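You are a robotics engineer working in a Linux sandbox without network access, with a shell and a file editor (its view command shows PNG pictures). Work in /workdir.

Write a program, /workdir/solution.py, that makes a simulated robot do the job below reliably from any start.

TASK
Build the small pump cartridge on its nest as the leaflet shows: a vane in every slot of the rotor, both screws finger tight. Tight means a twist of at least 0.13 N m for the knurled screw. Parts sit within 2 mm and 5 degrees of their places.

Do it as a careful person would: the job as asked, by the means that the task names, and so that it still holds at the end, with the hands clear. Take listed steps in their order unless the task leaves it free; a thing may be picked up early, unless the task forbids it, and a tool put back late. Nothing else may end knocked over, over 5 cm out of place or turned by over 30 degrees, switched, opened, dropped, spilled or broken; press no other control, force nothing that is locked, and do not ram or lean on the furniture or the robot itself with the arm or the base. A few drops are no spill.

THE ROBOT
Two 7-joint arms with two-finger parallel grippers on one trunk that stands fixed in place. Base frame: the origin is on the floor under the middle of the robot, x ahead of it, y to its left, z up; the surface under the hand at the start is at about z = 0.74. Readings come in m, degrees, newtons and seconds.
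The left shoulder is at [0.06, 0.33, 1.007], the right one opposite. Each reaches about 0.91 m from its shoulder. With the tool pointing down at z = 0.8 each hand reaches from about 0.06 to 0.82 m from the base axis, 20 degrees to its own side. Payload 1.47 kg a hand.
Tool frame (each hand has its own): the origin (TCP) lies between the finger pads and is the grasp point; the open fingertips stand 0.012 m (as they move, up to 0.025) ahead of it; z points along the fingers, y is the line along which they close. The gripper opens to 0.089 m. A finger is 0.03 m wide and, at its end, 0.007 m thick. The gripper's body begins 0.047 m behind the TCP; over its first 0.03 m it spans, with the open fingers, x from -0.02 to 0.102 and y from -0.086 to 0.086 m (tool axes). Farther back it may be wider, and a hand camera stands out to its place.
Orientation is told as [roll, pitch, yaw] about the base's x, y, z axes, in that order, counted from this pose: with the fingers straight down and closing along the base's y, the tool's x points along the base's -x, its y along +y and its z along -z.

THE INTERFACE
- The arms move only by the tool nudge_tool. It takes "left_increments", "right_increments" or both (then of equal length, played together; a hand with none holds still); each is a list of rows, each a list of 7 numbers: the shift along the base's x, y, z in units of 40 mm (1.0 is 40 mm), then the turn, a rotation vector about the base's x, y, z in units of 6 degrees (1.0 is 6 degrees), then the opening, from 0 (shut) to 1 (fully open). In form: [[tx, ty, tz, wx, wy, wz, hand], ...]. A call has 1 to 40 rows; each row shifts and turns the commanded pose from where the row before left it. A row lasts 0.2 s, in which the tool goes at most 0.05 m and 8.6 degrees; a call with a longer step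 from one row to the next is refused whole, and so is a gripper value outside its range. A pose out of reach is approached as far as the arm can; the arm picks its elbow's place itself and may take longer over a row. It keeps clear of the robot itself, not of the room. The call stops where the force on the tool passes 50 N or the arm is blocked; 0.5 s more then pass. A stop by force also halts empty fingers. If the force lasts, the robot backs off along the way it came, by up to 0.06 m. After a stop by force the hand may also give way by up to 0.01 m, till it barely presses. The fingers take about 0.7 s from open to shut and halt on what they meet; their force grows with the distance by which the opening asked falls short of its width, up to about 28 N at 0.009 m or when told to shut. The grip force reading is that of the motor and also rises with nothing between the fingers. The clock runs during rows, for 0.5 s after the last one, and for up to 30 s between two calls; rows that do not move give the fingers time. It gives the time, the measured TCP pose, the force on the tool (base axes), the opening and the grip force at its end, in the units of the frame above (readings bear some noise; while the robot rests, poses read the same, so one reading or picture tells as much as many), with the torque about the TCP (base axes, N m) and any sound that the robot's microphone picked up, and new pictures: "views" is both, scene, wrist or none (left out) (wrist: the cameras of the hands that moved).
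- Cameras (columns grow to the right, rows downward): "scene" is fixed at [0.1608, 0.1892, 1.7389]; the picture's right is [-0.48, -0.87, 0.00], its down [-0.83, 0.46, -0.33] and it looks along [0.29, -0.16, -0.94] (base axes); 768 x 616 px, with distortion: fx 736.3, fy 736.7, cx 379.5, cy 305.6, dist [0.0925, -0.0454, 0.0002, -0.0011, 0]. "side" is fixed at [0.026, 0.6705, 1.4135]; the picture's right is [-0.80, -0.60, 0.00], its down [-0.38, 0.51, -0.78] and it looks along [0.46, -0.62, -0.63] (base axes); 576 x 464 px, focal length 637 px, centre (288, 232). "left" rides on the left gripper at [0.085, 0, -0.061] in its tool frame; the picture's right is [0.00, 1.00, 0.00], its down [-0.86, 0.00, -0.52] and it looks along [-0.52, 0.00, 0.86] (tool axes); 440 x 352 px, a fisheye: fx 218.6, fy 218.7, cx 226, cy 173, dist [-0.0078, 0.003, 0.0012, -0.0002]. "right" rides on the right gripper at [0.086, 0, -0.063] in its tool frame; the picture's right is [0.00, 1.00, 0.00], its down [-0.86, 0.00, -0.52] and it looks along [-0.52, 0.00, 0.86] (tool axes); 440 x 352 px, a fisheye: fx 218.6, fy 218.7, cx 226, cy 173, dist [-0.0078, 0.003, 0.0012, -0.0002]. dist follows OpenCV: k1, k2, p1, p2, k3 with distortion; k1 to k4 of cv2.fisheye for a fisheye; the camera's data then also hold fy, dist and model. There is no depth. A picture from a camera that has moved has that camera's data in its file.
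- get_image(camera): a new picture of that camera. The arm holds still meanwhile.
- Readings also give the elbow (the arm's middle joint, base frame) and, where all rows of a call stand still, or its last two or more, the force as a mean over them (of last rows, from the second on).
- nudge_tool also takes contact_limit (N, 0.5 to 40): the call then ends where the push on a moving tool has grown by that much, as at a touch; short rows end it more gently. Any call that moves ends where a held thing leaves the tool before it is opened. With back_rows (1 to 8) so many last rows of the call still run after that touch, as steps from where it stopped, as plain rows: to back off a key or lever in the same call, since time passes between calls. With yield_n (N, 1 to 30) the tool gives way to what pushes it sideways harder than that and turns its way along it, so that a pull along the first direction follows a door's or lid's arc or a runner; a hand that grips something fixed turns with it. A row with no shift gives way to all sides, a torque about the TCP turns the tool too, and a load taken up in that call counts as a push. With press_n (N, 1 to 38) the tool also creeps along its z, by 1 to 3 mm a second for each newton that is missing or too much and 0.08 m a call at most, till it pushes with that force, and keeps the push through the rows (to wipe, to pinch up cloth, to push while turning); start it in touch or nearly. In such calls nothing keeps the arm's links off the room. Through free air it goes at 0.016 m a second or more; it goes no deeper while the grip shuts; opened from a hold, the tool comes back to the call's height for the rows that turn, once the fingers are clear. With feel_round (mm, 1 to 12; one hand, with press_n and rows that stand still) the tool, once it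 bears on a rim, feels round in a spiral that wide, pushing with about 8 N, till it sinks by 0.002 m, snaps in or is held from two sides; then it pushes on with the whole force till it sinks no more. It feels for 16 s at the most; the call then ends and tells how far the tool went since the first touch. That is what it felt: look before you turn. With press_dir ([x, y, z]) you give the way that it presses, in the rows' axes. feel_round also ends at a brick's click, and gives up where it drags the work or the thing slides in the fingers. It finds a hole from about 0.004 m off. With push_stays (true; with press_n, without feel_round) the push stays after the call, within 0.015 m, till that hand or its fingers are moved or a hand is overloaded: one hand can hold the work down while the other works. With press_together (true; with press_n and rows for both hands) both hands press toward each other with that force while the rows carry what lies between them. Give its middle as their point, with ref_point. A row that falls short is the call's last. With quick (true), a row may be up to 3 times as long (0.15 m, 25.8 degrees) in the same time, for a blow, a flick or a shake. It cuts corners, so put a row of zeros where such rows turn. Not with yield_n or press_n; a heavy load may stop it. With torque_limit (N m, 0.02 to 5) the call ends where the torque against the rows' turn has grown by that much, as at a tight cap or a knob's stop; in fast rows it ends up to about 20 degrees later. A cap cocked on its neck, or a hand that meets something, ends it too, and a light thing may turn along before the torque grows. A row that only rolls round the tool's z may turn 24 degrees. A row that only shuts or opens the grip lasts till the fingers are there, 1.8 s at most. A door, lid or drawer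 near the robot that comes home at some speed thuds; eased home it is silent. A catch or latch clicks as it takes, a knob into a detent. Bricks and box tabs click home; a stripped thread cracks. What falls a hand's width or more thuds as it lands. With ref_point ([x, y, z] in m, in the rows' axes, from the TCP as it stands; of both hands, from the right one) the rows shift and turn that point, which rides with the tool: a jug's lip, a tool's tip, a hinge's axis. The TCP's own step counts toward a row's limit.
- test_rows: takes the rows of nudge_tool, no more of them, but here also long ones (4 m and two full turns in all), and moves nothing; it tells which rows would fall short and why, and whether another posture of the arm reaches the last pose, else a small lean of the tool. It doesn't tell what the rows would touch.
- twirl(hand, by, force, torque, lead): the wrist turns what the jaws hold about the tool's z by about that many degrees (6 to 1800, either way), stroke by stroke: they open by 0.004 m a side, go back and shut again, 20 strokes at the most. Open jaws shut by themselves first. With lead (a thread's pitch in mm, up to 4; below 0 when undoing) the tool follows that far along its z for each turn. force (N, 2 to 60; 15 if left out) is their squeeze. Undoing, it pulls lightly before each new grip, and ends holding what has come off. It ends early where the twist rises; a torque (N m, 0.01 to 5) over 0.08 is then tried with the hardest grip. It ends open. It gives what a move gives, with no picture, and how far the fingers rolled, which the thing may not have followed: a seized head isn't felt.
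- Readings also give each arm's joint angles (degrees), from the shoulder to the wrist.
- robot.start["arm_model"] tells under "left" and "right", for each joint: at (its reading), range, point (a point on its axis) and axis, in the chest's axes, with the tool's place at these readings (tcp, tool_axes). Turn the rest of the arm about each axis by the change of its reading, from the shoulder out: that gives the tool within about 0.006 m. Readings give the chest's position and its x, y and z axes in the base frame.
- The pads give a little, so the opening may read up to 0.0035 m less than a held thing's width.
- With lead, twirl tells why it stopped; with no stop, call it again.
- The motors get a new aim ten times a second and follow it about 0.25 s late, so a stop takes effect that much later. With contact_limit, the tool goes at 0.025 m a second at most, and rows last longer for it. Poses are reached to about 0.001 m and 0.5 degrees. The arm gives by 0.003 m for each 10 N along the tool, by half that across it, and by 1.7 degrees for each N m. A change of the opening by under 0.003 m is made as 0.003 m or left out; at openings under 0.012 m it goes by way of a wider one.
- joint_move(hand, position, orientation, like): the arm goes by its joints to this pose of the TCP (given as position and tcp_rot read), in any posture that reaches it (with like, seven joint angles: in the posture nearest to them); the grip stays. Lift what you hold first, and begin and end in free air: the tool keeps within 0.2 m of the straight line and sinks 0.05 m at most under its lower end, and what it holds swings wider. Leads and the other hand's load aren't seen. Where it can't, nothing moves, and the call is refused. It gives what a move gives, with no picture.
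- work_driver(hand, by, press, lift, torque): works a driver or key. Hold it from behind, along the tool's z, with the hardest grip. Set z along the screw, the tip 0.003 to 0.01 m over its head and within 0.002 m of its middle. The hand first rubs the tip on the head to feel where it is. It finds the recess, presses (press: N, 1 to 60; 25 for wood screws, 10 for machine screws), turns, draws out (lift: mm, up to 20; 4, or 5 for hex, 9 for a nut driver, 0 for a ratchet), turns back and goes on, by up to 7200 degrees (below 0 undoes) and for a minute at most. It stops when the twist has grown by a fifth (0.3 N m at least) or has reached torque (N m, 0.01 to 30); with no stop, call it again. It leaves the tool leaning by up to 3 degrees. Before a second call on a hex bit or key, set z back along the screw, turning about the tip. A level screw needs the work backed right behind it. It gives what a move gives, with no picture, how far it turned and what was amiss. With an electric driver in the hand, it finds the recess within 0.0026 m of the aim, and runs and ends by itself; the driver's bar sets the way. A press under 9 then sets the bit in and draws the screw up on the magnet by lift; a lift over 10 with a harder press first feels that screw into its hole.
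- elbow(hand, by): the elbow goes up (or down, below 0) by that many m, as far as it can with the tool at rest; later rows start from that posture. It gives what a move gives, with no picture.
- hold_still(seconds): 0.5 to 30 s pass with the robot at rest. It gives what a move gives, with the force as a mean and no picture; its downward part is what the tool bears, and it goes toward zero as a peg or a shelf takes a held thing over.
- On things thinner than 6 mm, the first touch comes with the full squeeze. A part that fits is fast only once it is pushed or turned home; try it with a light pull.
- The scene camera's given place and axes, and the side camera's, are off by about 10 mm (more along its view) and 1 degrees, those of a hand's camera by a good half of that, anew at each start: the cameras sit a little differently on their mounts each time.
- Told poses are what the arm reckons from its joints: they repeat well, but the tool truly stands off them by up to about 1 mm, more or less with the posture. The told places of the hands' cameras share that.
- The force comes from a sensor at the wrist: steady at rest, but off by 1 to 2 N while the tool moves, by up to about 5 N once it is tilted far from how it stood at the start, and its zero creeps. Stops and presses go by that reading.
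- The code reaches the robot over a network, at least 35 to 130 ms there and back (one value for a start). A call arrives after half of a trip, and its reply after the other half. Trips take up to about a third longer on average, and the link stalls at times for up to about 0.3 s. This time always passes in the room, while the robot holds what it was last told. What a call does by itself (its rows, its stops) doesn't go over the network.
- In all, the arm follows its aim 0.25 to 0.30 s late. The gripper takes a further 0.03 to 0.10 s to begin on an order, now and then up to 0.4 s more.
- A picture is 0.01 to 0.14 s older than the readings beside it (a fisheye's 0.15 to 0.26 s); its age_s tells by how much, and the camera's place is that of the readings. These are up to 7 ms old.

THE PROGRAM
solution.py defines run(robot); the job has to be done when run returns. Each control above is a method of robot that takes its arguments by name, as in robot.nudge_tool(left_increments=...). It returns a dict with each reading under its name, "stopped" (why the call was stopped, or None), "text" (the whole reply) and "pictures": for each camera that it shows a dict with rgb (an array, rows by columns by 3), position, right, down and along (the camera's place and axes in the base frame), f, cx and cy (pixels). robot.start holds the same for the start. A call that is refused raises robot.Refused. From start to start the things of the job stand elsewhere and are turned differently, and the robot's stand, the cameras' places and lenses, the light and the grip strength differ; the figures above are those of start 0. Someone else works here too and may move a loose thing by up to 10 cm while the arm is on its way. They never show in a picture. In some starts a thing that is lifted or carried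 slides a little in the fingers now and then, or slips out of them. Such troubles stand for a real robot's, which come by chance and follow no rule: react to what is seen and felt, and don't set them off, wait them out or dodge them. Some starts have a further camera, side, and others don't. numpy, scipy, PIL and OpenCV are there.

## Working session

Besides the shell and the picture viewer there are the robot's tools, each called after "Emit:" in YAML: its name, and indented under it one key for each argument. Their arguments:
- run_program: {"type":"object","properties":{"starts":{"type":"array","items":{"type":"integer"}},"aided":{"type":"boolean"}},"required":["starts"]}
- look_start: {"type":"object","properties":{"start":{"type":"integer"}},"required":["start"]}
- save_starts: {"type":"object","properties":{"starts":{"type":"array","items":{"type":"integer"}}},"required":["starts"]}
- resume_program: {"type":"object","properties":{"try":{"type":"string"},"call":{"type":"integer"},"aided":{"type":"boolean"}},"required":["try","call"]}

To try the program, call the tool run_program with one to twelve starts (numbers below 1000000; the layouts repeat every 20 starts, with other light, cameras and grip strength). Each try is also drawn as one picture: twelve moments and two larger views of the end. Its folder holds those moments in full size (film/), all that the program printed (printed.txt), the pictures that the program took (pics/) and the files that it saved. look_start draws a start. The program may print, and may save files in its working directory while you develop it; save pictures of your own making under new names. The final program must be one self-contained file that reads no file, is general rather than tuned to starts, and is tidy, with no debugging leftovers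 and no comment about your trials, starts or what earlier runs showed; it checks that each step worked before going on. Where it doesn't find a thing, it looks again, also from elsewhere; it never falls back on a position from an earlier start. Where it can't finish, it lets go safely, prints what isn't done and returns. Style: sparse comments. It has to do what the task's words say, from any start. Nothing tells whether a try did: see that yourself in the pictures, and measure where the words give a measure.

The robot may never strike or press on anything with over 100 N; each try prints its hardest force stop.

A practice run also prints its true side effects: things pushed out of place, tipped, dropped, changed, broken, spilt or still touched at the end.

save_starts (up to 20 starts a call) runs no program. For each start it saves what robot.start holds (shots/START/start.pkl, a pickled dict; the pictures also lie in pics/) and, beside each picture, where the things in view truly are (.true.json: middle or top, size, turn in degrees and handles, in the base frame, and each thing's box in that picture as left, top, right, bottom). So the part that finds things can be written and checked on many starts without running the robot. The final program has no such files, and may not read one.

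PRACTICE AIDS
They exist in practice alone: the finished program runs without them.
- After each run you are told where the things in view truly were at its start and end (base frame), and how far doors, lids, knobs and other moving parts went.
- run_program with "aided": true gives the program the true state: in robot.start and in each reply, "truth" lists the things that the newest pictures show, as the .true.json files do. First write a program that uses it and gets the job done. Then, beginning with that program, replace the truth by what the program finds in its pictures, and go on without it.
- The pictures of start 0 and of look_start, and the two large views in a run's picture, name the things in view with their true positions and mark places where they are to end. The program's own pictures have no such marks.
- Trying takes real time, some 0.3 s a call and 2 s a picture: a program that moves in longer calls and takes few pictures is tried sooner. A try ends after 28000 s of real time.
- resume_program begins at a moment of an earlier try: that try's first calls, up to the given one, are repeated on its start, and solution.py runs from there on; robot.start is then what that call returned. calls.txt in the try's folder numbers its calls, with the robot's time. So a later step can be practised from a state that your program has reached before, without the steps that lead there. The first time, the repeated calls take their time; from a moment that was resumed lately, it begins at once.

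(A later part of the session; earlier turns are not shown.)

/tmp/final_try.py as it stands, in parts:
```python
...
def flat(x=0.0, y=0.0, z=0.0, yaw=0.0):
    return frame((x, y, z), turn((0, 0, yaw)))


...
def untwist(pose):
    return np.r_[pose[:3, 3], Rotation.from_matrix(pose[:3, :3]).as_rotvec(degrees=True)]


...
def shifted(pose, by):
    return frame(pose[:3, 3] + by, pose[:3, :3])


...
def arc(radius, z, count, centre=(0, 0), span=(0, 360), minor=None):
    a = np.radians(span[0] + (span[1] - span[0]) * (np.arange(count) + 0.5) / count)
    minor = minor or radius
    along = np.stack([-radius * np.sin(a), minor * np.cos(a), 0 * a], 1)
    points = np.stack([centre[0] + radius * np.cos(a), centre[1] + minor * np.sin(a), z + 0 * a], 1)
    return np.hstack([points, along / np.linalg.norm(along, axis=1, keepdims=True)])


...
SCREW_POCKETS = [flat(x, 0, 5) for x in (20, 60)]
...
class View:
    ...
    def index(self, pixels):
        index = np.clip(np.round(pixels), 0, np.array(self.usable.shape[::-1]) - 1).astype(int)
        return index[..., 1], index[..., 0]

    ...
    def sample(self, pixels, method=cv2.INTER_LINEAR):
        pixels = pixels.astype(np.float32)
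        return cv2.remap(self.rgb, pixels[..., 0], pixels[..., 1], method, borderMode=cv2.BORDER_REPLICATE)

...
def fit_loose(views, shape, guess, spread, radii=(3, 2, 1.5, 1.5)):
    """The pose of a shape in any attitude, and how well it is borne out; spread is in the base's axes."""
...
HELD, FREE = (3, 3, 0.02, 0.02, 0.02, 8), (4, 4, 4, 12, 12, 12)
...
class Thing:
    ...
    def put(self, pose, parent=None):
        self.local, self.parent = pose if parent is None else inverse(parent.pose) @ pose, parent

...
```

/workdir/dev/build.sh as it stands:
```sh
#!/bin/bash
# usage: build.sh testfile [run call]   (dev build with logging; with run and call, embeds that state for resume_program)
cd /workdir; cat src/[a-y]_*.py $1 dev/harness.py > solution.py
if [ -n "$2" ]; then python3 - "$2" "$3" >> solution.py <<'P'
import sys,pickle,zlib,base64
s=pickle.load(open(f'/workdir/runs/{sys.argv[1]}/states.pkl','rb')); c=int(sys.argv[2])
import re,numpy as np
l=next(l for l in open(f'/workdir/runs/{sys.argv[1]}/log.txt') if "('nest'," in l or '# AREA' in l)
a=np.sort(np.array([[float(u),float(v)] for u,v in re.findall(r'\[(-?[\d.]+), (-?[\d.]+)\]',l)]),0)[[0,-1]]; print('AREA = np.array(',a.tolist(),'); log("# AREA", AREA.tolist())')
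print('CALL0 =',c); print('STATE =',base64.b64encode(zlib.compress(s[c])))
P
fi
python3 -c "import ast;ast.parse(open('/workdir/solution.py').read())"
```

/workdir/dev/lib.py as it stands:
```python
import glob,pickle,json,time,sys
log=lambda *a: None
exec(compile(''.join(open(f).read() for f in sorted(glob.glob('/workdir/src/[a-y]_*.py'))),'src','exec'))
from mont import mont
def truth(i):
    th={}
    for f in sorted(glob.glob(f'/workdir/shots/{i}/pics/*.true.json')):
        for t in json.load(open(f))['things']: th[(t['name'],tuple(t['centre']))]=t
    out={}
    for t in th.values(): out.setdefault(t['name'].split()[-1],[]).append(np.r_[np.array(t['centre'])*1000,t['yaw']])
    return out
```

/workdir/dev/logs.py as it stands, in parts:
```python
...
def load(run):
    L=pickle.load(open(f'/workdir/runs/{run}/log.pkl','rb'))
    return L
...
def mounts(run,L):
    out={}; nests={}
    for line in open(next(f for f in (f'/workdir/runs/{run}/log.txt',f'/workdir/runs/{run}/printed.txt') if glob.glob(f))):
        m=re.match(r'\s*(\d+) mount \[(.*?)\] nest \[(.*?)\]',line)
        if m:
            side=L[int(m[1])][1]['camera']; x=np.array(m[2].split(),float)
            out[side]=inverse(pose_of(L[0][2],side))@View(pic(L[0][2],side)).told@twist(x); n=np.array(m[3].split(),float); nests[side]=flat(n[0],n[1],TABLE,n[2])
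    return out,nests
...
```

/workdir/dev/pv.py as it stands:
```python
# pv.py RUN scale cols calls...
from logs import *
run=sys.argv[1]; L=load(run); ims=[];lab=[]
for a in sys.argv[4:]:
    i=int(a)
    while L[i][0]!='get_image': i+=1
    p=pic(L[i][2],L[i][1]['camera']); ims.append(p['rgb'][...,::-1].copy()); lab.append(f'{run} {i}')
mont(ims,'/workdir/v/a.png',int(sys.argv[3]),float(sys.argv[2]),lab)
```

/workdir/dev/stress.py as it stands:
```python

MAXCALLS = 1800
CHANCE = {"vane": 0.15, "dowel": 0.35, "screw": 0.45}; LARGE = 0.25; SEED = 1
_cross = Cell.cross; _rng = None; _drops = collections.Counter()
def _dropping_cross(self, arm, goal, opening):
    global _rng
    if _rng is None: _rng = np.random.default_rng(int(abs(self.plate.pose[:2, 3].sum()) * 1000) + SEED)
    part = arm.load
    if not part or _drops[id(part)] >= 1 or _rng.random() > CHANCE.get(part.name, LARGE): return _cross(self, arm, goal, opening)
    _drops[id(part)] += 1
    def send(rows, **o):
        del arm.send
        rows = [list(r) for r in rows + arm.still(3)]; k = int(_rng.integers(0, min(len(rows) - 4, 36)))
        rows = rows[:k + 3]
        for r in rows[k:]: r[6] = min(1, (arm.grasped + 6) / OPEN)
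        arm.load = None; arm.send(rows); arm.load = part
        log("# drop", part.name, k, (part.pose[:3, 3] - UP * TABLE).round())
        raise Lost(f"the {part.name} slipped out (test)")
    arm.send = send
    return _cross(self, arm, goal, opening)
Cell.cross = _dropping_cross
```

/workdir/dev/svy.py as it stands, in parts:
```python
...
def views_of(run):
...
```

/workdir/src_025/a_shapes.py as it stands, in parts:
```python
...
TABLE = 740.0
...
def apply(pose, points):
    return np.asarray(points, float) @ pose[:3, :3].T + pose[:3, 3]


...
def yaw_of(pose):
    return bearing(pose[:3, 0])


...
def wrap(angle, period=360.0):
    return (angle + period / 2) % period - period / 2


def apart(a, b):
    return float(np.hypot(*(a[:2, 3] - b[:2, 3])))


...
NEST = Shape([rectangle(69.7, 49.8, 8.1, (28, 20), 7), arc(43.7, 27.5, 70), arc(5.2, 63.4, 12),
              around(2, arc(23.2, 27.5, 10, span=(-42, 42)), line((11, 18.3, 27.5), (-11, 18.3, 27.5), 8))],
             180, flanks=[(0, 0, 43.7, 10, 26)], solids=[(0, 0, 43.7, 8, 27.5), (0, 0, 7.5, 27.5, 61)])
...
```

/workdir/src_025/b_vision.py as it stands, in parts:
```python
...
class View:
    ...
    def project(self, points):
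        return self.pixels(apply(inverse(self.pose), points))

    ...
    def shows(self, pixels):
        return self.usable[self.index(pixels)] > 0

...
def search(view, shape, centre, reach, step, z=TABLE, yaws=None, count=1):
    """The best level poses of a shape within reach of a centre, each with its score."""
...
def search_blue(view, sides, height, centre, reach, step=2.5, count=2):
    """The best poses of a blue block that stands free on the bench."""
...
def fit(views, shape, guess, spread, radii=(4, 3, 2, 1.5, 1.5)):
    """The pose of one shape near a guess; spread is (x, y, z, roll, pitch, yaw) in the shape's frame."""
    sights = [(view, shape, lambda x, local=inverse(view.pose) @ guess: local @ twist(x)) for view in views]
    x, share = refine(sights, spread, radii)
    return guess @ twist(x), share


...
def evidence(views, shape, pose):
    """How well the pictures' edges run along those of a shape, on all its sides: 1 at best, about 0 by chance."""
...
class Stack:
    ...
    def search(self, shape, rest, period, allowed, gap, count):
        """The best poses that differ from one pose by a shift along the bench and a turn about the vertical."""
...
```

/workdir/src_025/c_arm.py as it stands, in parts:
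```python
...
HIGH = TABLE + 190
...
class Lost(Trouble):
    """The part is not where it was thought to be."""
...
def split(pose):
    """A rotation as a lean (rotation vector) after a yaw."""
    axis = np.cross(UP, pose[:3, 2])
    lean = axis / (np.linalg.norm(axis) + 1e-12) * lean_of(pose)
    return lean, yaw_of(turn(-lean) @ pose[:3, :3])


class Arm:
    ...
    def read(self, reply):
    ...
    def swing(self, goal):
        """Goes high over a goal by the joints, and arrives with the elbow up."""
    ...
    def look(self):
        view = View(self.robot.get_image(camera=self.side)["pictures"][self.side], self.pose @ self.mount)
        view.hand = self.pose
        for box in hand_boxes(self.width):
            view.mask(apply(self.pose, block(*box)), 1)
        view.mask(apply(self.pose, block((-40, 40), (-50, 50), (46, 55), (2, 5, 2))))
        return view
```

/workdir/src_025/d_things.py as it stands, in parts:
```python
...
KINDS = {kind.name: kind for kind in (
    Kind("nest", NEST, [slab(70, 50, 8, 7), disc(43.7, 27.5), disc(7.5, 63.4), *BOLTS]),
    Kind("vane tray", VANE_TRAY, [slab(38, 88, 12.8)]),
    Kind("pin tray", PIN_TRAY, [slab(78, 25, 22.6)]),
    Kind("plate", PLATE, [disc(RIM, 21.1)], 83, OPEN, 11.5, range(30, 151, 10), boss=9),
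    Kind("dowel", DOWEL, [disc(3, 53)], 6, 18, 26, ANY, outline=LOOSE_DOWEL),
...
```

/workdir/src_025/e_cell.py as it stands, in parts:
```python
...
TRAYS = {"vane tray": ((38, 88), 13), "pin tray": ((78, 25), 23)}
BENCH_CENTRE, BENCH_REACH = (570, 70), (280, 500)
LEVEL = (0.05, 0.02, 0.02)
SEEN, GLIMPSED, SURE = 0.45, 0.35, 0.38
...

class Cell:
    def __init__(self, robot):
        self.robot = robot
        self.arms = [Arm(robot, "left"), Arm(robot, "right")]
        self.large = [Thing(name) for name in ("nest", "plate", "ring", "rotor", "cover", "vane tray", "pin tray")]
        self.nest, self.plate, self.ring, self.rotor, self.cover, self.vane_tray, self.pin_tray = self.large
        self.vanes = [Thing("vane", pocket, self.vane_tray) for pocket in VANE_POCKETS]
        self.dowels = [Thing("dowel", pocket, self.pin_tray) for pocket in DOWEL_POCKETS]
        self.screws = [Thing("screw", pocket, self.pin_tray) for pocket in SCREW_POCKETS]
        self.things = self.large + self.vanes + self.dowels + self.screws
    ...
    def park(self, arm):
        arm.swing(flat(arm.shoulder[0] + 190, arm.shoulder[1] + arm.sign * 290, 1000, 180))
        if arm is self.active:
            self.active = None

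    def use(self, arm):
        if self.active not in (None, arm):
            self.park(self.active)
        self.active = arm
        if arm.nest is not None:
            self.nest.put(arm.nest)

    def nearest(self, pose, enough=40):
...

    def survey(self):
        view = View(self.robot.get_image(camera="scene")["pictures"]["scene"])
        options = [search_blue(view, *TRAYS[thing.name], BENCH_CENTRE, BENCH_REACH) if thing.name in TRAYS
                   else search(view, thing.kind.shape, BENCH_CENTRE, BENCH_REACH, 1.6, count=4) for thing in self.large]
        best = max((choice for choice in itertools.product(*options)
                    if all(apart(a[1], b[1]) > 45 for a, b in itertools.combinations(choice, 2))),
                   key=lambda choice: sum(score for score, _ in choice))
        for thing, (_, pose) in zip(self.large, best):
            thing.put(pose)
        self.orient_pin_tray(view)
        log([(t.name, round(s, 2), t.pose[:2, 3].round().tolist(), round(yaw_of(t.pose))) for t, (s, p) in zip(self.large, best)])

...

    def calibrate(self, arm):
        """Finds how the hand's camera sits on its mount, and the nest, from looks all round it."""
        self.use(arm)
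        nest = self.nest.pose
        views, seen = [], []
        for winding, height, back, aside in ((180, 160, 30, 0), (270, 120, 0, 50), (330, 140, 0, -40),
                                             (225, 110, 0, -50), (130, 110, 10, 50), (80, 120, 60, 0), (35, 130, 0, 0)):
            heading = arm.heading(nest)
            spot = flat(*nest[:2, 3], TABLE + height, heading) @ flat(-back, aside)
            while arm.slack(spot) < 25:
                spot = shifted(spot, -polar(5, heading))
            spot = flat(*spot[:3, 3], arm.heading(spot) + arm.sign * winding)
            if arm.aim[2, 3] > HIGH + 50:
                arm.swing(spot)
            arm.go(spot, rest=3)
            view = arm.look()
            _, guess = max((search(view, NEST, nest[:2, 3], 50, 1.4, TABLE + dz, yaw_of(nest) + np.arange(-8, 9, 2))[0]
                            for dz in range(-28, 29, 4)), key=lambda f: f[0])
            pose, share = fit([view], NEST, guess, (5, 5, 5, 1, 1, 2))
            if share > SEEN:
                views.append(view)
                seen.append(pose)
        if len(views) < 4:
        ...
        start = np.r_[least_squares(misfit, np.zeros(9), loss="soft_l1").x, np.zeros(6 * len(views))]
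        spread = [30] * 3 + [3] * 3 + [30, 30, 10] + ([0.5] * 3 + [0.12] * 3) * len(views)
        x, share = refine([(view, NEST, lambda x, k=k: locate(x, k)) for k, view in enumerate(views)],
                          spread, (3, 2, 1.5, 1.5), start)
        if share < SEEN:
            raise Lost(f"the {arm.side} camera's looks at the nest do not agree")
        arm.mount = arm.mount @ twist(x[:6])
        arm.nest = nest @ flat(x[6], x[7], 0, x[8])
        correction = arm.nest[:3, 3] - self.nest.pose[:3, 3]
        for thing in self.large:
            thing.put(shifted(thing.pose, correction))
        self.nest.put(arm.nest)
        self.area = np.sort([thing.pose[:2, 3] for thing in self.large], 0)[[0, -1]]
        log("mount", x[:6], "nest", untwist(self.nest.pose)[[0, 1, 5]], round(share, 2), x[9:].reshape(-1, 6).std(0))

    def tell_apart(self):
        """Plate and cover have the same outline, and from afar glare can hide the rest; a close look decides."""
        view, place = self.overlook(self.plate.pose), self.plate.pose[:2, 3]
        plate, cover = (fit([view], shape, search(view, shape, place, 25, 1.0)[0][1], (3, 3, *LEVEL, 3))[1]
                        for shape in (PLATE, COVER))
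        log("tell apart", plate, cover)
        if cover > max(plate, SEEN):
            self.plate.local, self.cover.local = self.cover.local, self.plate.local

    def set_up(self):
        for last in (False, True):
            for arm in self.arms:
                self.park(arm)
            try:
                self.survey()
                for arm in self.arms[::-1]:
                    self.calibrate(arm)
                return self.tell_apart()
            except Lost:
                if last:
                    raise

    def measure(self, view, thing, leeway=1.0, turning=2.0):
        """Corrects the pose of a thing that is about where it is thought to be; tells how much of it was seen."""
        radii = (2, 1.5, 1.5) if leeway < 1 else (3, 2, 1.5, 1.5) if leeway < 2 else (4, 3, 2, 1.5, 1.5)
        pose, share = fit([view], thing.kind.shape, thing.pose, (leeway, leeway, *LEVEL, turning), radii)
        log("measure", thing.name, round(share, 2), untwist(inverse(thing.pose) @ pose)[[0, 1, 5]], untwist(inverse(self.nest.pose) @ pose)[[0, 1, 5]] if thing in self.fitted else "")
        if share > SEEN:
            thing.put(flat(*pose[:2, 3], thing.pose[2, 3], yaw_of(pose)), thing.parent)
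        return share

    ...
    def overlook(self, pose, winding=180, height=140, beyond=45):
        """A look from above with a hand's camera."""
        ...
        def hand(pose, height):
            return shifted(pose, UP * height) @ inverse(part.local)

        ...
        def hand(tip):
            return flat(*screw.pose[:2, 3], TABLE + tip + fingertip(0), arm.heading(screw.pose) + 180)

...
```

```bash
cd /workdir/dev && cat > svy2.py <<'E'
from logs import *
NESTS={0:(500,50),1:(500,0),2:(600,100),3:(550,100),4:(600,50),5:(650,50),6:(550,50),7:(550,0),8:(650,50),9:(500,50),10:(600,50)}
for f in sorted(glob.glob('/tmp/svy_*.pkl')):
    H,T=pickle.load(open(f,'rb')); print(f)
    for name,hs in H.items():
        cl=[]
        for s,p,k in sorted([(s,p,k) for k,h in enumerate(hs) for s,p in h],key=lambda f:-f[0]):
            for c in cl:
                if apart(c[0],p)<25: c[1][k]=max(c[1][k],s); break
            else: v=np.zeros(len(hs)); v[k]=s; cl.append((p,v))
        cl.sort(key=lambda c:-(c[1][2:]**2).sum())
        def lab(p):
            n=[k for k in T if np.hypot(*(T[k][0]-p[:2,3]))<25]; return n[0] if n else str(p[:2,3].round().astype(int).tolist())
        if len(sys.argv)>1 and sys.argv[1] not in f:
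            continue
        print('  ',name,' | '.join(f"{lab(p)} {' '.join(f'{100*x:.0f}' for x in v)}" for p,v in cl[:2]))
E
python3 svy2.py | head -72
```

```text
/tmp/svy_027_start0.pkl
   nest [495, 43] 69 0 0 0 60 51 57 58 50 0 | ring 40 0 34 33 0 32 0 0 0 0
   plate [500, 56] 39 0 0 29 41 48 34 43 0 0 | plate 71 0 0 0 38 43 36 41 0 0
   ring ring 73 0 51 57 0 38 0 0 0 0 | [498, 57] 36 0 0 0 40 44 35 42 0 0
   rotor rotor 70 0 0 0 0 25 54 74 30 0 | cover 21 0 20 21 23 17 0 0 0 0
   cover plate 48 0 0 43 38 34 43 41 0 0 | cover 71 0 36 39 43 38 31 0 0 0
   vane tray vane tray 98 0 0 0 92 0 70 91 90 0 | [540, -212] 0 0 0 0 0 0 0 56 59 60
   pin tray [540, -208] 89 0 0 0 0 0 89 88 86 92 | [830, -272] 0 49 0 0 65 0 72 0 0 0
/tmp/svy_027_start1.pkl
   nest [501, 4] 71 69 0 0 69 31 71 76 68 0 | ring 37 37 0 0 0 0 45 40 28 0
   plate plate 79 69 0 0 62 83 84 78 41 0 | ring 44 58 0 0 36 0 60 60 29 0
   ring ring 62 73 0 0 47 0 80 60 39 0 | plate 47 44 0 0 34 57 52 46 0 0
   rotor rotor 71 48 0 35 75 62 37 16 0 0 | plate 18 20 0 0 21 17 18 22 17 0
   cover cover 54 50 52 60 61 58 41 0 0 0 | plate 61 47 0 17 39 63 58 54 25 0
   vane tray vane tray 95 80 0 0 0 0 0 94 96 98 | [572, -160] 61 76 0 0 0 0 69 65 61 59
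   pin tray [572, -165] 88 65 0 0 0 0 84 89 79 91 | [798, 395] 0 0 52 62 0 0 0 0 0 0
/tmp/svy_027_start10.pkl
   nest [594, 104] 71 30 0 67 71 63 59 0 0 0 | ring 32 33 26 0 31 35 42 0 0 0
   plate plate 81 85 35 77 74 53 0 20 0 0 | ring 51 61 34 49 43 59 44 0 0 0
   ring ring 70 83 52 63 66 76 58 0 0 0 | plate 54 56 25 50 47 33 0 22 0 0
   rotor rotor 77 0 0 0 61 69 51 65 31 0 | plate 0 24 0 22 23 18 0 0 0 0
   cover cover 63 61 73 74 0 50 0 0 0 0 | plate 68 58 27 51 47 28 0 0 0 0
   vane tray vane tray 97 0 0 0 70 0 97 97 86 82 | [685, -90] 60 0 0 0 64 26 80 62 63 52
   pin tray [682, -78] 90 0 0 0 83 0 65 88 47 51 | vane tray 0 0 0 0 0 0 53 0 52 65
/tmp/svy_027_start2.pkl
   nest [600, 94] 58 73 0 62 61 62 60 26 0 0 | ring 34 37 34 37 36 40 0 0 0 0
   plate plate 77 79 0 0 80 74 73 0 0 0 | ring 48 58 49 55 54 53 0 0 0 0
   ring ring 63 69 61 70 66 57 0 0 0 0 | plate 47 49 0 0 50 39 42 0 0 0
   rotor rotor 73 51 0 22 67 68 48 55 0 0 | plate 23 21 0 0 17 19 17 0 0 0
   cover cover 61 61 66 72 0 50 0 0 0 0 | plate 55 57 0 0 62 60 50 0 0 0
   vane tray vane tray 99 98 0 0 95 0 94 97 81 56 | [622, -120] 0 61 0 0 0 0 71 60 64 61
   pin tray [618, -140] 91 89 0 0 0 0 78 89 76 71 | vane tray 54 0 0 0 0 0 0 0 52 46
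/tmp/svy_027_start3.pkl
   nest [546, 107] 69 80 0 52 56 46 42 29 0 0 | [400, -79] 29 0 0 0 38 0 30 35 31 0
   plate plate 67 79 0 42 53 55 50 46 0 0 | cover 78 70 0 42 72 0 0 0 0 0
   ring plate 36 54 0 26 33 39 35 35 0 0 | [634, 176] 59 54 0 36 55 0 0 0 0 0
   rotor rotor 74 59 0 0 0 0 0 63 50 72 | rotor 0 17 0 0 30 0 57 0 0 15
   cover cover 0 0 0 48 0 56 0 0 0 0 | cover 78 75 0 0 61 0 37 0 0 0
   vane tray vane tray 99 90 0 0 67 0 80 63 83 0 | [568, -168] 0 66 0 0 48 0 74 70 64 54
   pin tray pin tray 87 86 0 0 68 0 0 82 73 0 | [555, -170] 0 60 0 0 0 0 69 0 0 81
/tmp/svy_027_start37.pkl
   nest [564, 104] 66 75 0 71 64 66 63 44 0 0 | ring 34 0 24 0 40 44 37 25 0 0
   plate plate 68 86 28 67 76 71 51 0 0 0 | ring 50 60 31 50 60 54 46 25 0 0
   ring ring 0 77 39 72 74 68 59 31 0 0 | plate 0 59 19 37 41 46 0 0 0 0
   rotor rotor 67 54 0 22 56 62 48 0 0 0 | plate 16 0 0 17 22 21 19 0 0 0
   cover cover 0 74 48 67 0 42 0 0 0 0 | ring 0 50 25 36 38 35 31 24 0 0
   vane tray vane tray 98 86 0 0 0 0 90 93 96 0 | [598, -152] 59 80 0 0 0 0 72 65 57 56
   pin tray [585, -168] 92 0 0 0 0 0 80 87 85 0 | vane tray 54 52 0 0 52 0 62 54 0 0
/tmp/svy_027_start4.pkl
   nest [597, 56] 66 79 0 40 64 57 53 32 40 0 | ring 40 34 40 32 0 36 0 0 0 0
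   plate cover 71 55 30 61 81 45 0 0 0 0 | plate 63 47 68 69 0 35 0 0 0 0
   ring ring 70 56 60 63 0 52 0 0 0 0 | cover 45 36 0 45 52 36 0 0 0 0
   rotor rotor 67 30 0 24 66 62 36 53 0 0 | plate 22 20 19 18 0 0 0 0 0 0
   cover cover 63 54 29 59 66 47 19 0 0 0 | [604, 51] 32 0 0 25 33 27 23 23 0 0
   vane tray vane tray 98 97 0 0 0 0 82 85 98 97 | [710, -75] 64 0 0 0 84 43 81 71 0 0
   pin tray [708, -52] 88 81 0 0 58 38 63 62 75 0 | [548, -155] 0 0 0 0 57 0 0 0 52 0
/tmp/svy_027_start49.pkl
   nest [503, 52] 0 62 0 39 57 56 56 57 52 0 | ring 0 33 40 34 0 0 0 0 0 0
   plate cover 0 84 72 65 54 54 0 0 0 0 | plate 65 60 0 37 60 49 47 67 0 0
   ring ring 0 69 60 61 0 34 0 0 0 0 | cover 0 57 44 51 34 42 0 0 0 0
   rotor rotor 30 72 0 48 60 46 34 39 0 0 | plate 20 0 0 0 18 21 15 19 0 0
   cover cover 0 70 63 61 51 49 0 0 0 0 | [503, 51] 0 34 0 23 32 28 29 25 25 0
   vane tray vane tray 0 97 0 0 0 0 0 57 95 94 | pin tray 0 0 0 0 66 0 67 74 58 0
   pin tray pin tray 0 95 0 0 65 0 85 70 85 0 | vane tray 0 0 0 0 0 0 0 51 55 60
/tmp/svy_027_start5.pkl
   nest [669, 52] 0 67 0 0 54 53 55 0 0 0 | ring 40 34 41 34 0 34 0 0 0 0
   plate plate 73 0 0 53 68 59 52 0 0 0 | cover 57 36 62 63 0 44 0 0 0 0
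   ring ring 70 0 56 53 0 53 0 0 0 0 | cover 42 34 56 51 0 38 0 0 0 0
   rotor rotor 76 0 0 0 0 48 35 0 0 0 | rotor 0 52 0 0 54 0 0 0 0 0
   cover cover 64 0 57 54 0 47 0 0 0 0 | [655, 54] 29 0 0 22 30 29 29 0 0 0
   vane tray [725, -115] 0 85 0 0 60 0 91 71 81 68 | vane tray 97 0 0 0 55 0 81 82 92 0
   pin tray [698, -110] 96 57 0 0 80 0 55 78 0 65 | vane tray 53 0 0 0 74 0 0 0 53 53
```

```bash
cd /workdir/dev && for n in 0 1 2 3 4 5 6 7 8 10 37 49; do echo -n "$n: "; grep -l " mount " ../runs/*_start$n/log.txt 2>/dev/null | tail -1; done; python3 pv.py 027_start3 1 3 7 9 11 13 15 17; python3 svy2.py | sed -n '73,96p'
```

```text
0: ../runs/023_start0/log.txt
1: ../runs/024_start1/log.txt
2: ../runs/024_start2/log.txt
3: ../runs/024_start3/log.txt
4: ../runs/024_start4/log.txt
5: ../runs/024_start5/log.txt
6: ../runs/024_start6/log.txt
7: ../runs/024_start7/log.txt
8: ../runs/024_start8/log.txt
10: ../runs/023_start10/log.txt
37: ../runs/023_start37/log.txt
49: /tmp/svy_027_start6.pkl
   nest [544, 51] 67 71 0 46 76 57 67 71 60 0 | [476, -125] 0 0 0 0 26 0 0 0 31 0
   plate plate 81 0 78 72 57 78 41 0 0 0 | cover 83 0 0 0 49 64 46 36 0 0
   ring ring 71 56 77 63 0 68 0 0 0 0 | plate 51 40 55 48 33 54 27 0 0 0
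   rotor rotor 71 35 0 51 61 49 26 37 0 0 | plate 20 17 16 17 21 18 20 0 0 0
   cover cover 71 52 0 48 69 72 61 34 0 0 | plate 58 39 48 44 36 45 24 0 0 0
   vane tray vane tray 96 98 0 0 79 0 78 99 98 64 | [682, -198] 58 76 0 0 0 0 81 65 78 72
   pin tray [658, -178] 0 64 0 0 0 0 0 89 0 79 | vane tray 53 52 0 0 63 0 64 0 52 0
/tmp/svy_027_start7.pkl
   nest [549, -4] 73 73 0 0 65 54 74 66 59 0 | ring 35 0 37 0 36 36 26 0 0 0
   plate plate 0 79 0 57 72 73 61 0 0 0 | ring 0 61 58 54 57 54 39 0 0 0
   ring ring 0 77 73 74 63 61 44 0 0 0 | [549, 17] 0 37 0 0 39 31 0 38 23 0
   rotor rotor 70 0 0 0 31 0 59 49 31 0 | plate 25 0 0 0 24 21 21 0 18 0
   cover cover 0 71 55 67 0 60 0 0 0 0 | ring 48 51 53 47 55 39 26 0 0 0
   vane tray vane tray 98 95 0 0 0 0 0 95 98 94 | [850, 378] 0 0 47 54 0 0 0 0 0 0
   pin tray [562, -270] 88 0 0 0 0 0 65 70 90 92 | [850, 385] 0 0 52 56 0 0 0 0 0 0
/tmp/svy_027_start8.pkl
   nest [506, -172] 0 34 0 0 0 0 30 36 33 35 | [655, 46] 65 78 0 0 44 35 37 0 0 0
   plate plate 88 78 0 24 45 37 35 40 38 0 | cover 0 77 44 60 0 0 0 0 0 0
   ring ring 72 75 37 38 0 40 0 0 0 0 | plate 56 47 0 30 31 28 0 30 25 0
   rotor rotor 71 58 0 0 50 51 0 0 0 0 | plate 22 19 0 0 19 20 0 0 17 0
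   cover plate 60 0 0 22 30 24 22 27 28 0 | cover 0 79 32 43 0 0 0 0 0 0
   vane tray vane tray 98 91 0 0 85 0 73 74 97 0 | [718, -215] 0 67 0 0 0 0 77 64 0 73
   pin tray [690, -210] 0 0 0 0 0 0 56 79 0 82 | [535, -165] 0 0 0 0 0 0 52 0 0 59
```

View /workdir/v/a.png

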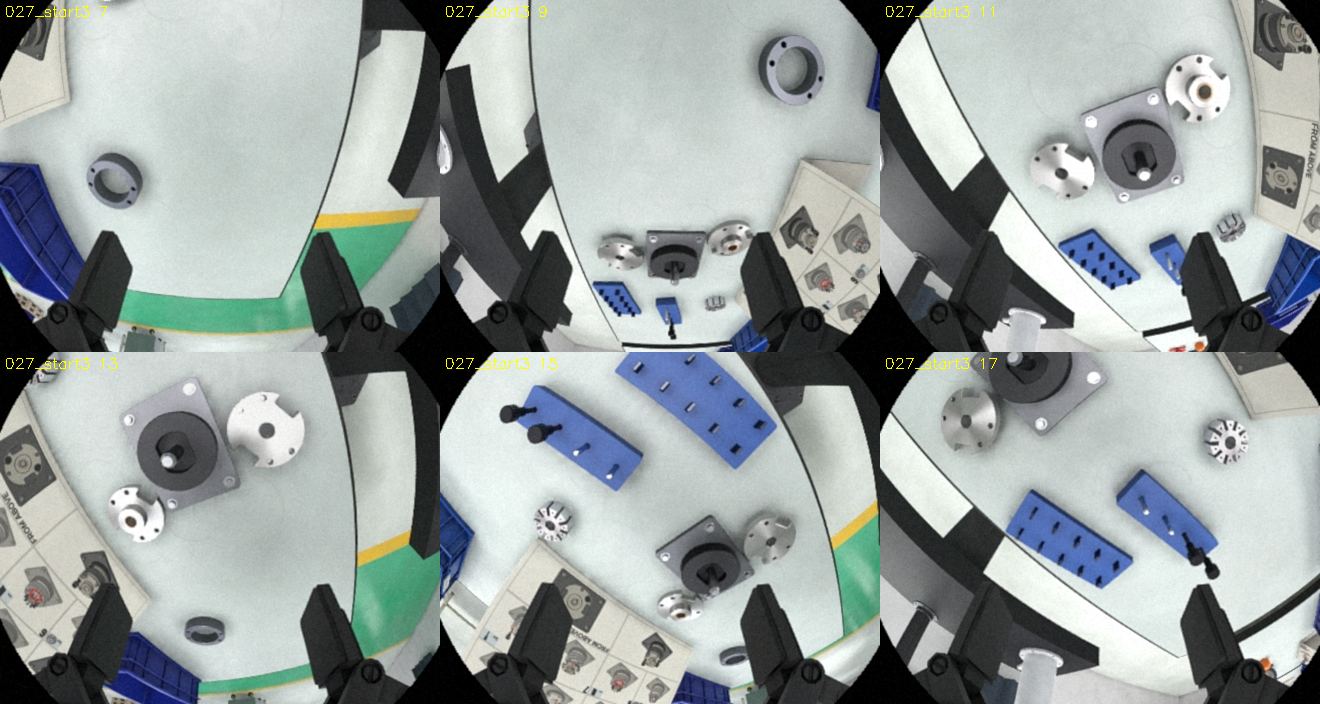

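```bash
cd /workdir/dev && cat > svy3.py <<'E'
from svy import *
REF={0:'023_start0',10:'023_start10',37:'023_start37'}
def before(view): return (570, apply(view.hand,(20,0,0))[1])
for run in sys.argv[1:]:
    n=int(run.split('start')[1]); fixed,hands,T=views_of(run); t0=time.time()
    if n!=49:
        ref=REF.get(n,f'024_start{n}'); l=[l for l in open(f'/workdir/runs/{ref}/log.txt') if ' mount ' in l]
        nest=np.array(re.search(r'nest \[(.*?)\]',l[0])[1].split(),float); mz=[re.search(r'mount \[(.*?)\]',x)[1].split()[2] for x in l[:2]]
    else: nest=np.array([500,50,0]); mz=''
    out=[]
    for v in hands:
        s,g=max((search(v,NEST,before(v),(280,130),2.2,TABLE+dz)[0] for dz in(-16,0,16)),key=lambda f:f[0])
        p,sh=fit([v],NEST,g,(5,5,8,1,1,2)); e=np.hypot(*(p[:2,3]-nest[:2]))
        out.append(f"{'T' if e<45 else 'f'} {100*s:.0f}/{100*sh:.0f}"+(f" e{e:.0f},{wrap(yaw_of(p)-nest[2],180):.0f}" if e<45 else ''))
    print(n,mz,round(time.time()-t0),' | '.join(out),flush=True)
E
R=$(ls ../runs | grep ^027_); (python3 svy3.py $(echo $R | cut -d' ' -f1-6) & python3 svy3.py $(echo $R | cut -d' ' -f7-12); wait)
```

```text
0 ['-2.53', '-16.64'] 15 f 46/22 | f 40/35 | T 74/91 e4,0 | T 65/88 e6,-0 | T 67/90 e6,-0 | T 64/82 e4,-2 | f 25/21 | f 30/35
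4 ['1.88', '9.49'] 15 f 45/38 | f 36/30 | T 74/94 e3,-1 | T 74/96 e4,-0 | T 72/73 e9,-0 | T 36/90 e3,-0 | f 42/43 | f 33/31
1 ['-6.47', '-0.63'] 15 f 27/34 | f 25/23 | T 70/89 e6,-1 | f 33/29 | T 70/91 e5,-1 | T 75/91 e4,-1 | f 32/27 | f 32/25
49  15 f 47/22 | f 39/38 | T 73/94 e4,-89 | T 58/87 e3,-89 | T 73/95 e6,-89 | T 72/91 e3,-89 | f 30/25 | f 32/24
10 ['11.3', '0.49'] 15 f 36/37 | f 41/30 | T 71/90 e7,-1 | T 61/82 e5,0 | T 60/76 e7,0 | f 34/30 | f 37/38 | f 36/29
5 ['4.8', '12.29'] 15 f 48/32 | f 40/24 | T 71/80 e9,1 | T 63/91 e5,0 | T 63/70 e11,2 | f 34/30 | f 32/32 | f 26/16
2 ['4.48', '-11.28'] 15 f 40/19 | f 43/29 | T 62/89 e10,-0 | T 61/86 e8,1 | T 60/69 e2,-0 | f 31/30 | f 33/28 | f 30/21
6 ['0.45', '-0.62'] 15 f 45/21 | f 37/20 | T 76/95 e7,0 | T 58/84 e5,0 | T 71/79 e8,-0 | T 71/96 e6,-0 | f 43/41 | f 32/29
3 ['2.26', '13.05'] 15 f 42/25 | f 38/29 | T 70/92 e8,0 | T 71/86 e8,1 | T 65/91 e9,-0 | f 37/36 | f 31/27 | f 29/26
7 ['-7.43', '-6.01'] 15 f 43/43 | f 39/19 | T 63/89 e3,-0 | f 43/15 | T 73/86 e2,-0 | T 66/83 e2,0 | f 32/31 | f 29/28
37 ['-4.96', '3.73'] 15 f 30/11 | f 42/27 | T 63/83 e4,0 | T 64/83 e4,0 | T 60/90 e6,-0 | f 32/34 | f 34/36 | f 27/28
8 ['-11.35', '16.99'] 15 f 49/43 | f 37/30 | T 72/91 e4,-1 | T 63/87 e3,-0 | T 60/86 e3,0 | f 41/30 | f 39/40 | f 40/30
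```

```bash
cd /workdir/dev && cat > svy4.py <<'E'
from svy import *
REF={0:'023_start0',10:'023_start10',37:'023_start37'}
def before(view): return (570, apply(view.hand,(20,0,0))[1])
for run in sys.argv[1:]:
    n=int(run.split('start')[1])
    if n==49: continue
    fixed,hands,T=views_of(run); t0=time.time()
    ref=REF.get(n,f'024_start{n}'); M,N=mounts(ref,load(ref)); T['nest']=(N['left'][:2,3],0)
    for v in hands: v.pose=v.hand@M[v.side]
    out=[]
    for name in ("plate","ring","rotor","cover","vane tray","pin tray"):
        shape=KINDS[name].shape
        gs=sorted((g for v in hands for g in (search_blue(v,*TRAYS[name],before(v),(280,160)) if name in TRAYS else search(v,shape,before(v),(280,160),1.6,count=3))),key=lambda g:-g[0])[:12]
        r={}
        for s,g in gs:
            near=sorted((v for v in hands if v.shows(v.project(g[:3,3]))),key=lambda v:apart(v.pose,g))[:3]
            p,sh=fit(near,shape,g,(3,3,*LEVEL,3)); ev=evidence(near,shape,p)
            lab=min(T,key=lambda k:np.hypot(*(T[k][0]-p[:2,3]))); e=np.hypot(*(T[lab][0]-p[:2,3]))
            lab=lab if e<(25 if lab in TRAYS or lab=='nest' else 25) else 'pin tray' if lab=='pin tray' and e<60 else '-'
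            r[lab]=max(r.get(lab,(0,)),(math.sqrt(sh*max(ev,0)),sh,s,e))
        t=r.pop(name,(0,0,0,0)); f=max(r,key=lambda k:r[k],default=None)
        out.append(f"{name} {100*t[0]:.0f}/{100*t[1]:.0f} e{t[3]:.0f} ({f} {100*r[f][0]:.0f}/{100*r[f][1]:.0f})" if f else f"{name} {100*t[0]:.0f}/{100*t[1]:.0f} e{t[3]:.0f}")
    print(n,round(time.time()-t0),' | '.join(out),flush=True)
E
R=$(ls ../runs | grep ^027_); (python3 svy4.py $(echo $R | cut -d' ' -f1-6) & python3 svy4.py $(echo $R | cut -d' ' -f7-12); wait)
```

```text
4 12 plate 73/84 e0 (ring 44/49) | ring 70/79 e1 (plate 46/49) | rotor 77/88 e1 (- 22/34) | cover 74/86 e1 (plate 31/37) | vane tray 86/100 e0 (- 39/46) | pin tray 74/94 e40 (vane tray 35/38)
0 12 plate 71/83 e0 (ring 41/44) | ring 69/78 e1 (plate 37/40) | rotor 64/81 e1 (plate 18/18) | cover 70/82 e1 (ring 25/27) | vane tray 81/95 e0 (- 47/67) | pin tray 76/88 e40 (vane tray 33/53)
5 11 plate 78/87 e1 (ring 44/45) | ring 71/80 e1 (plate 39/41) | rotor 54/83 e1 (- 19/29) | cover 71/81 e1 (plate 26/30) | vane tray 78/89 e1 (- 47/57) | pin tray 76/93 e40 (vane tray 21/40)
1 11 plate 82/85 e0 (ring 43/42) | ring 70/78 e0 (plate 41/40) | rotor 71/90 e1 (plate 14/12) | cover 68/73 e1 (plate 31/27) | vane tray 83/94 e1 (- 32/52) | pin tray 76/88 e40 (- 36/46)
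6 11 plate 77/85 e1 (ring 42/42) | ring 74/85 e1 (plate 48/50) | rotor 65/80 e1 (- 16/22) | cover 76/87 e1 (plate 33/34) | vane tray 73/77 e0 (pin tray 31/34) | pin tray 76/91 e40 (vane tray 43/53)
10 11 plate 67/79 e1 (ring 43/40) | ring 74/81 e1 (plate 40/40) | rotor 77/90 e1 (cover 15/26) | cover 74/86 e1 (plate 30/34) | vane tray 81/91 e1 (pin tray 34/45) | pin tray 73/87 e40 (vane tray 34/44)
7 11 plate 80/90 e1 (ring 56/60) | ring 81/89 e1 (plate 39/40) | rotor 63/85 e1 (plate 17/15) | cover 70/84 e0 (ring 28/23) | vane tray 80/86 e1 (- 41/49) | pin tray 79/96 e40 (vane tray 29/42)
2 11 plate 82/96 e1 (ring 56/57) | ring 72/80 e2 (plate 44/49) | rotor 78/88 e1 (plate 14/12) | cover 74/86 e1 (plate 28/35) | vane tray 83/100 e1 (- 33/46) | pin tray 70/81 e41 (vane tray 36/40)
8 12 plate 77/79 e1 (ring 40/45) | ring 67/76 e1 (plate 43/39) | rotor 64/80 e0 (cover 14/23) | cover 66/77 e1 (plate 32/31) | vane tray 80/93 e1 (- 48/57) | pin tray 73/89 e41 (vane tray 33/40)
3 11 plate 73/83 e0 (ring 48/50) | ring 78/88 e0 (plate 35/34) | rotor 75/91 e1 (plate 17/18) | cover 75/86 e1 (plate 26/30) | vane tray 83/96 e0 (- 36/39) | pin tray 75/90 e40 (vane tray 35/47)
37 11 plate 76/85 e1 (ring 51/50) | ring 77/86 e0 (plate 38/39) | rotor 70/90 e1 (plate 18/19) | cover 64/77 e1 (ring 27/23) | vane tray 85/100 e0 (- 28/37) | pin tray 75/88 e40 (vane tray 41/52)
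```

```bash
cd /workdir && python3 - <<'E'
f='src/e_cell.py'
s=open(f).read()
def sub(a,b):
    global s
    assert s.count(a)==1,a
    s=s.replace(a,b)
def between(a,b,new):
    global s
    i=s.index(a); j=s.index(b,i); s=s[:i]+new+s[j:]
sub('''BENCH_CENTRE, BENCH_REACH = (570, 70), (280, 500)
''','''SWEEPS, STATIONS, STRETCH = (520, 580, 470), (380, 170, -40, -250), (280, 160)
''')
sub('''class Cell:
''','''def stretch(view):
    """The middle of the stretch of bench that a hand looks down on."""
    return apply(view.hand, (20, 0, 0))[:2] * (0, 1) + (570, 0)


def closest(views, pose):
    return sorted(views, key=lambda view: (not view.shows(view.project(pose[:3, 3])), apart(view.pose, pose)))[:3]


class Cell:
''')
between('    def survey(self):','    def calibrate(self, arm):','''    def sweep(self, x):
        """Looks over the whole bench with the hands' cameras, which no arm can hide it from."""
        looks = zip(np.repeat(STATIONS, 2), itertools.cycle((90, 270, 270, 90)))
        return [self.overlook(flat(x, y), winding, 200, 0) for y, winding in looks]

    def find_nest(self, views):
        def sighting(view):
            _, guess = max((search(view, NEST, stretch(view), STRETCH, 2.2, TABLE + dz)[0] for dz in (-16, 0, 16)),
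                           key=lambda f: f[0])
            return fit([view], NEST, guess, (5, 5, 8, 1, 1, 2))

        pose, share = max(map(sighting, views), key=lambda f: f[1])
        log("nest", round(share, 2), untwist(pose))
        if share < 0.55:
            raise Lost("the nest is not to be seen")
        self.nest.put(flat(*pose[:2, 3], TABLE, yaw_of(pose)))

    def survey(self, views):
        """Finds the parts and the trays; where two of them fit a place, the one that fits better has it."""
        found, missing = [], self.large[1:]
        for view in views:
            view.pose = view.hand @ view.arm.mount
        for thing in missing:
            shape, guesses = thing.kind.shape, []
            for view in views:
                guesses += (search_blue(view, *TRAYS[thing.name], stretch(view), STRETCH) if thing.name in TRAYS
                            else search(view, shape, stretch(view), STRETCH, 1.6, count=3))
            for _, guess in sorted(guesses, key=lambda f: -f[0])[:14]:
                found.append((*fit_loose(closest(views, guess), shape, guess, HELD, (4, 3, 2, 1.5, 1.5)), thing))
        for pose, score, thing in sorted(found, key=lambda f: -f[1]):
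            if score > 0.5 and thing in missing and all(other in missing or apart(pose, other.pose) > 45
                                                        for other in self.large):
                thing.put(flat(*pose[:2, 3], TABLE, yaw_of(pose)))
                missing.remove(thing)
                log("survey", thing.name, round(score, 2), untwist(thing.pose)[[0, 1, 5]], "other", max([round(s, 2) for p, s, t in found if t is thing and apart(p, pose) > 20], default=0))
        if missing:
            raise Lost(f"the {missing[0].name} is not to be seen")
        self.area = np.sort([thing.pose[:2, 3] for thing in self.large], 0)[[0, -1]]
        self.orient_pin_tray(closest(views, self.pin_tray.pose))
        log("# AREA", self.area.round().tolist())

    def orient_pin_tray(self, views):
        """The end with the black screw heads is the darker one."""
        def brightness(pose):
            heads = np.vstack([apply(pose @ pocket, arc(4, 70, 8)[:, :3]) for pocket in SCREW_POCKETS])
            pixels = [view.project(heads) for view in views]
            values = np.vstack([view.sample(at[None])[0, view.shows(at)] for view, at in zip(views, pixels)])
            return values.max(1).mean() if len(values) else 100

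        log("pin tray ends", brightness(self.pin_tray.pose), brightness(self.pin_tray.pose @ flat(yaw=180)))
        self.pin_tray.put(min((self.pin_tray.pose @ flat(yaw=yaw) for yaw in (0, 180)), key=brightness))

''')
sub('''            if arm.aim[2, 3] > HIGH + 50:
                arm.swing(spot)
''','''            if arm.aim[2, 3] > HIGH:
                arm.swing(spot)
''')
sub('''        correction = arm.nest[:3, 3] - self.nest.pose[:3, 3]
        for thing in self.large:
            thing.put(shifted(thing.pose, correction))
        self.nest.put(arm.nest)
        self.area = np.sort([thing.pose[:2, 3] for thing in self.large], 0)[[0, -1]]
''','''        self.nest.put(arm.nest)
''')
between('    def tell_apart(self):','    def measure(self','''    def set_up(self):
        for arm in self.arms:
            self.park(arm)
        for x in SWEEPS:
            try:
                views = self.sweep(x)
                self.find_nest(views)
                for arm in self.arms[::-1]:
                    self.calibrate(arm)
                return self.survey(views)
            except Trouble as trouble:
                log("TROUBLE", trouble)
                if x == SWEEPS[-1]:
                    raise

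''')
open(f,'w').write(s)
f='src/c_arm.py'
s=open(f).read()
sub("        view.hand = self.pose\n","        view.arm, view.hand = self, self.pose\n")
open(f,'w').write(s)
E
python3 dev/final.py /tmp/final_try.py
cat > dev/sv.py <<'E'
MAXCALLS = 300
def run(robot):
    cell = Cell(robot)
    cell.set_up()
    tr = [t for l in robot.log for t in (l[2].get("truth") or [])]
    for th in cell.things[1:5] + cell.dowels + cell.vanes[:1]:
        e = min(np.hypot(*(1000 * np.array(t["centre"][:2]) - th.pose[:2, 3])) for t in tr[::-1] if th.name in t["name"])
        log("err", th.name, round(e, 1))
    cell.park(cell.active)
E
cat > dev/svy5.py <<'E'
from svy import *
import lib, types
lib.log=print
REF={0:'023_start0',10:'023_start10',37:'023_start37'}
for run in sys.argv[1:]:
    n=int(run.split('start')[1])
    if n==49: continue
    fixed,hands,T=views_of(run); t0=time.time()
    ref=REF.get(n,f'024_start{n}'); M,N=mounts(ref,load(ref))
    c=object.__new__(Cell); c.large=[Thing(name) for name in ("nest", "plate", "ring", "rotor", "cover", "vane tray", "pin tray")]
    c.nest,c.pin_tray=c.large[0],c.large[-1]; c.nest.put(N['left'])
    for v in hands: v.arm=types.SimpleNamespace(mount=M[v.side])
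    out=[]; lib.log=lambda *a: out.append(' '.join(str(x) for x in (a[1:3]+a[-1:] if a[0]=='survey' else np.round(a[1:]) if 'ends' in a[0] else ())))
    c.survey(hands)
    print(n,round(time.time()-t0),' | '.join(out),'dowels',np.hypot(*(apply(c.pin_tray.pose,(-40,0,0))[:2]-T['pin tray'][0])).round(),flush=True)
E
cd dev; R=$(ls ../runs | grep ^027_); (python3 svy5.py $(echo $R | cut -d' ' -f1-6) & python3 svy5.py $(echo $R | cut -d' ' -f7-12); wait)
```

```text
1796 lines
4 12 vane tray 0.86 0.39 | rotor 0.77 0.22 | cover 0.74 0.31 | pin tray 0.74 0.35 | plate 0.73 0.44 | ring 0.7 0.46 | 165.0 34.0 |  dowels 0.0
0 12 vane tray 0.81 0.5 | pin tray 0.76 0.33 | plate 0.71 0.41 | cover 0.7 0.25 | ring 0.69 0.37 | rotor 0.64 0.18 | 128.0 35.0 |  dowels 0.0
5 12 vane tray 0.78 0.47 | plate 0.77 0.43 | pin tray 0.76 0.22 | cover 0.71 0.26 | ring 0.71 0.39 | rotor 0.54 0.19 | 139.0 39.0 |  dowels 0.0
1 12 vane tray 0.83 0.32 | plate 0.82 0.43 | pin tray 0.76 0.44 | rotor 0.71 0.14 | ring 0.7 0.41 | cover 0.68 0.32 | 155.0 48.0 |  dowels 0.0
6 11 plate 0.77 0.41 | cover 0.76 0.33 | pin tray 0.76 0.43 | ring 0.74 0.48 | vane tray 0.73 0.31 | rotor 0.65 0.16 | 166.0 39.0 |  dowels 0.0
10 12 vane tray 0.81 0.54 | rotor 0.76 0.16 | cover 0.74 0.26 | ring 0.74 0.4 | pin tray 0.72 0.35 | plate 0.68 0.44 | 153.0 41.0 |  dowels 1.0
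7 12 ring 0.81 0.39 | vane tray 0.8 0.41 | plate 0.8 0.56 | pin tray 0.79 0.47 | cover 0.7 0.29 | rotor 0.63 0.18 | 145.0 34.0 |  dowels 0.0
2 13 vane tray 0.83 0.54 | plate 0.82 0.56 | rotor 0.78 0.15 | cover 0.74 0.28 | ring 0.72 0.43 | pin tray 0.7 0.36 | 148.0 39.0 |  dowels 1.0
8 12 vane tray 0.8 0.47 | plate 0.78 0.4 | pin tray 0.73 0.34 | ring 0.66 0.44 | cover 0.66 0.31 | rotor 0.64 0.16 | 175.0 46.0 |  dowels 1.0
3 12 vane tray 0.83 0.36 | ring 0.78 0.35 | cover 0.75 0.26 | rotor 0.75 0.17 | pin tray 0.75 0.35 | plate 0.73 0.48 | 141.0 45.0 |  dowels 0.0
37 12 vane tray 0.85 0.28 | ring 0.77 0.38 | plate 0.76 0.5 | pin tray 0.75 0.41 | rotor 0.7 0.18 | cover 0.64 0.27 | 143.0 38.0 |  dowels 0.0
```

```bash
cd /workdir && sed -i 's/SEED = 1/SEED = 2/' dev/stress.py && bash dev/build.sh dev/stress.py
```

```text
(no output)
```

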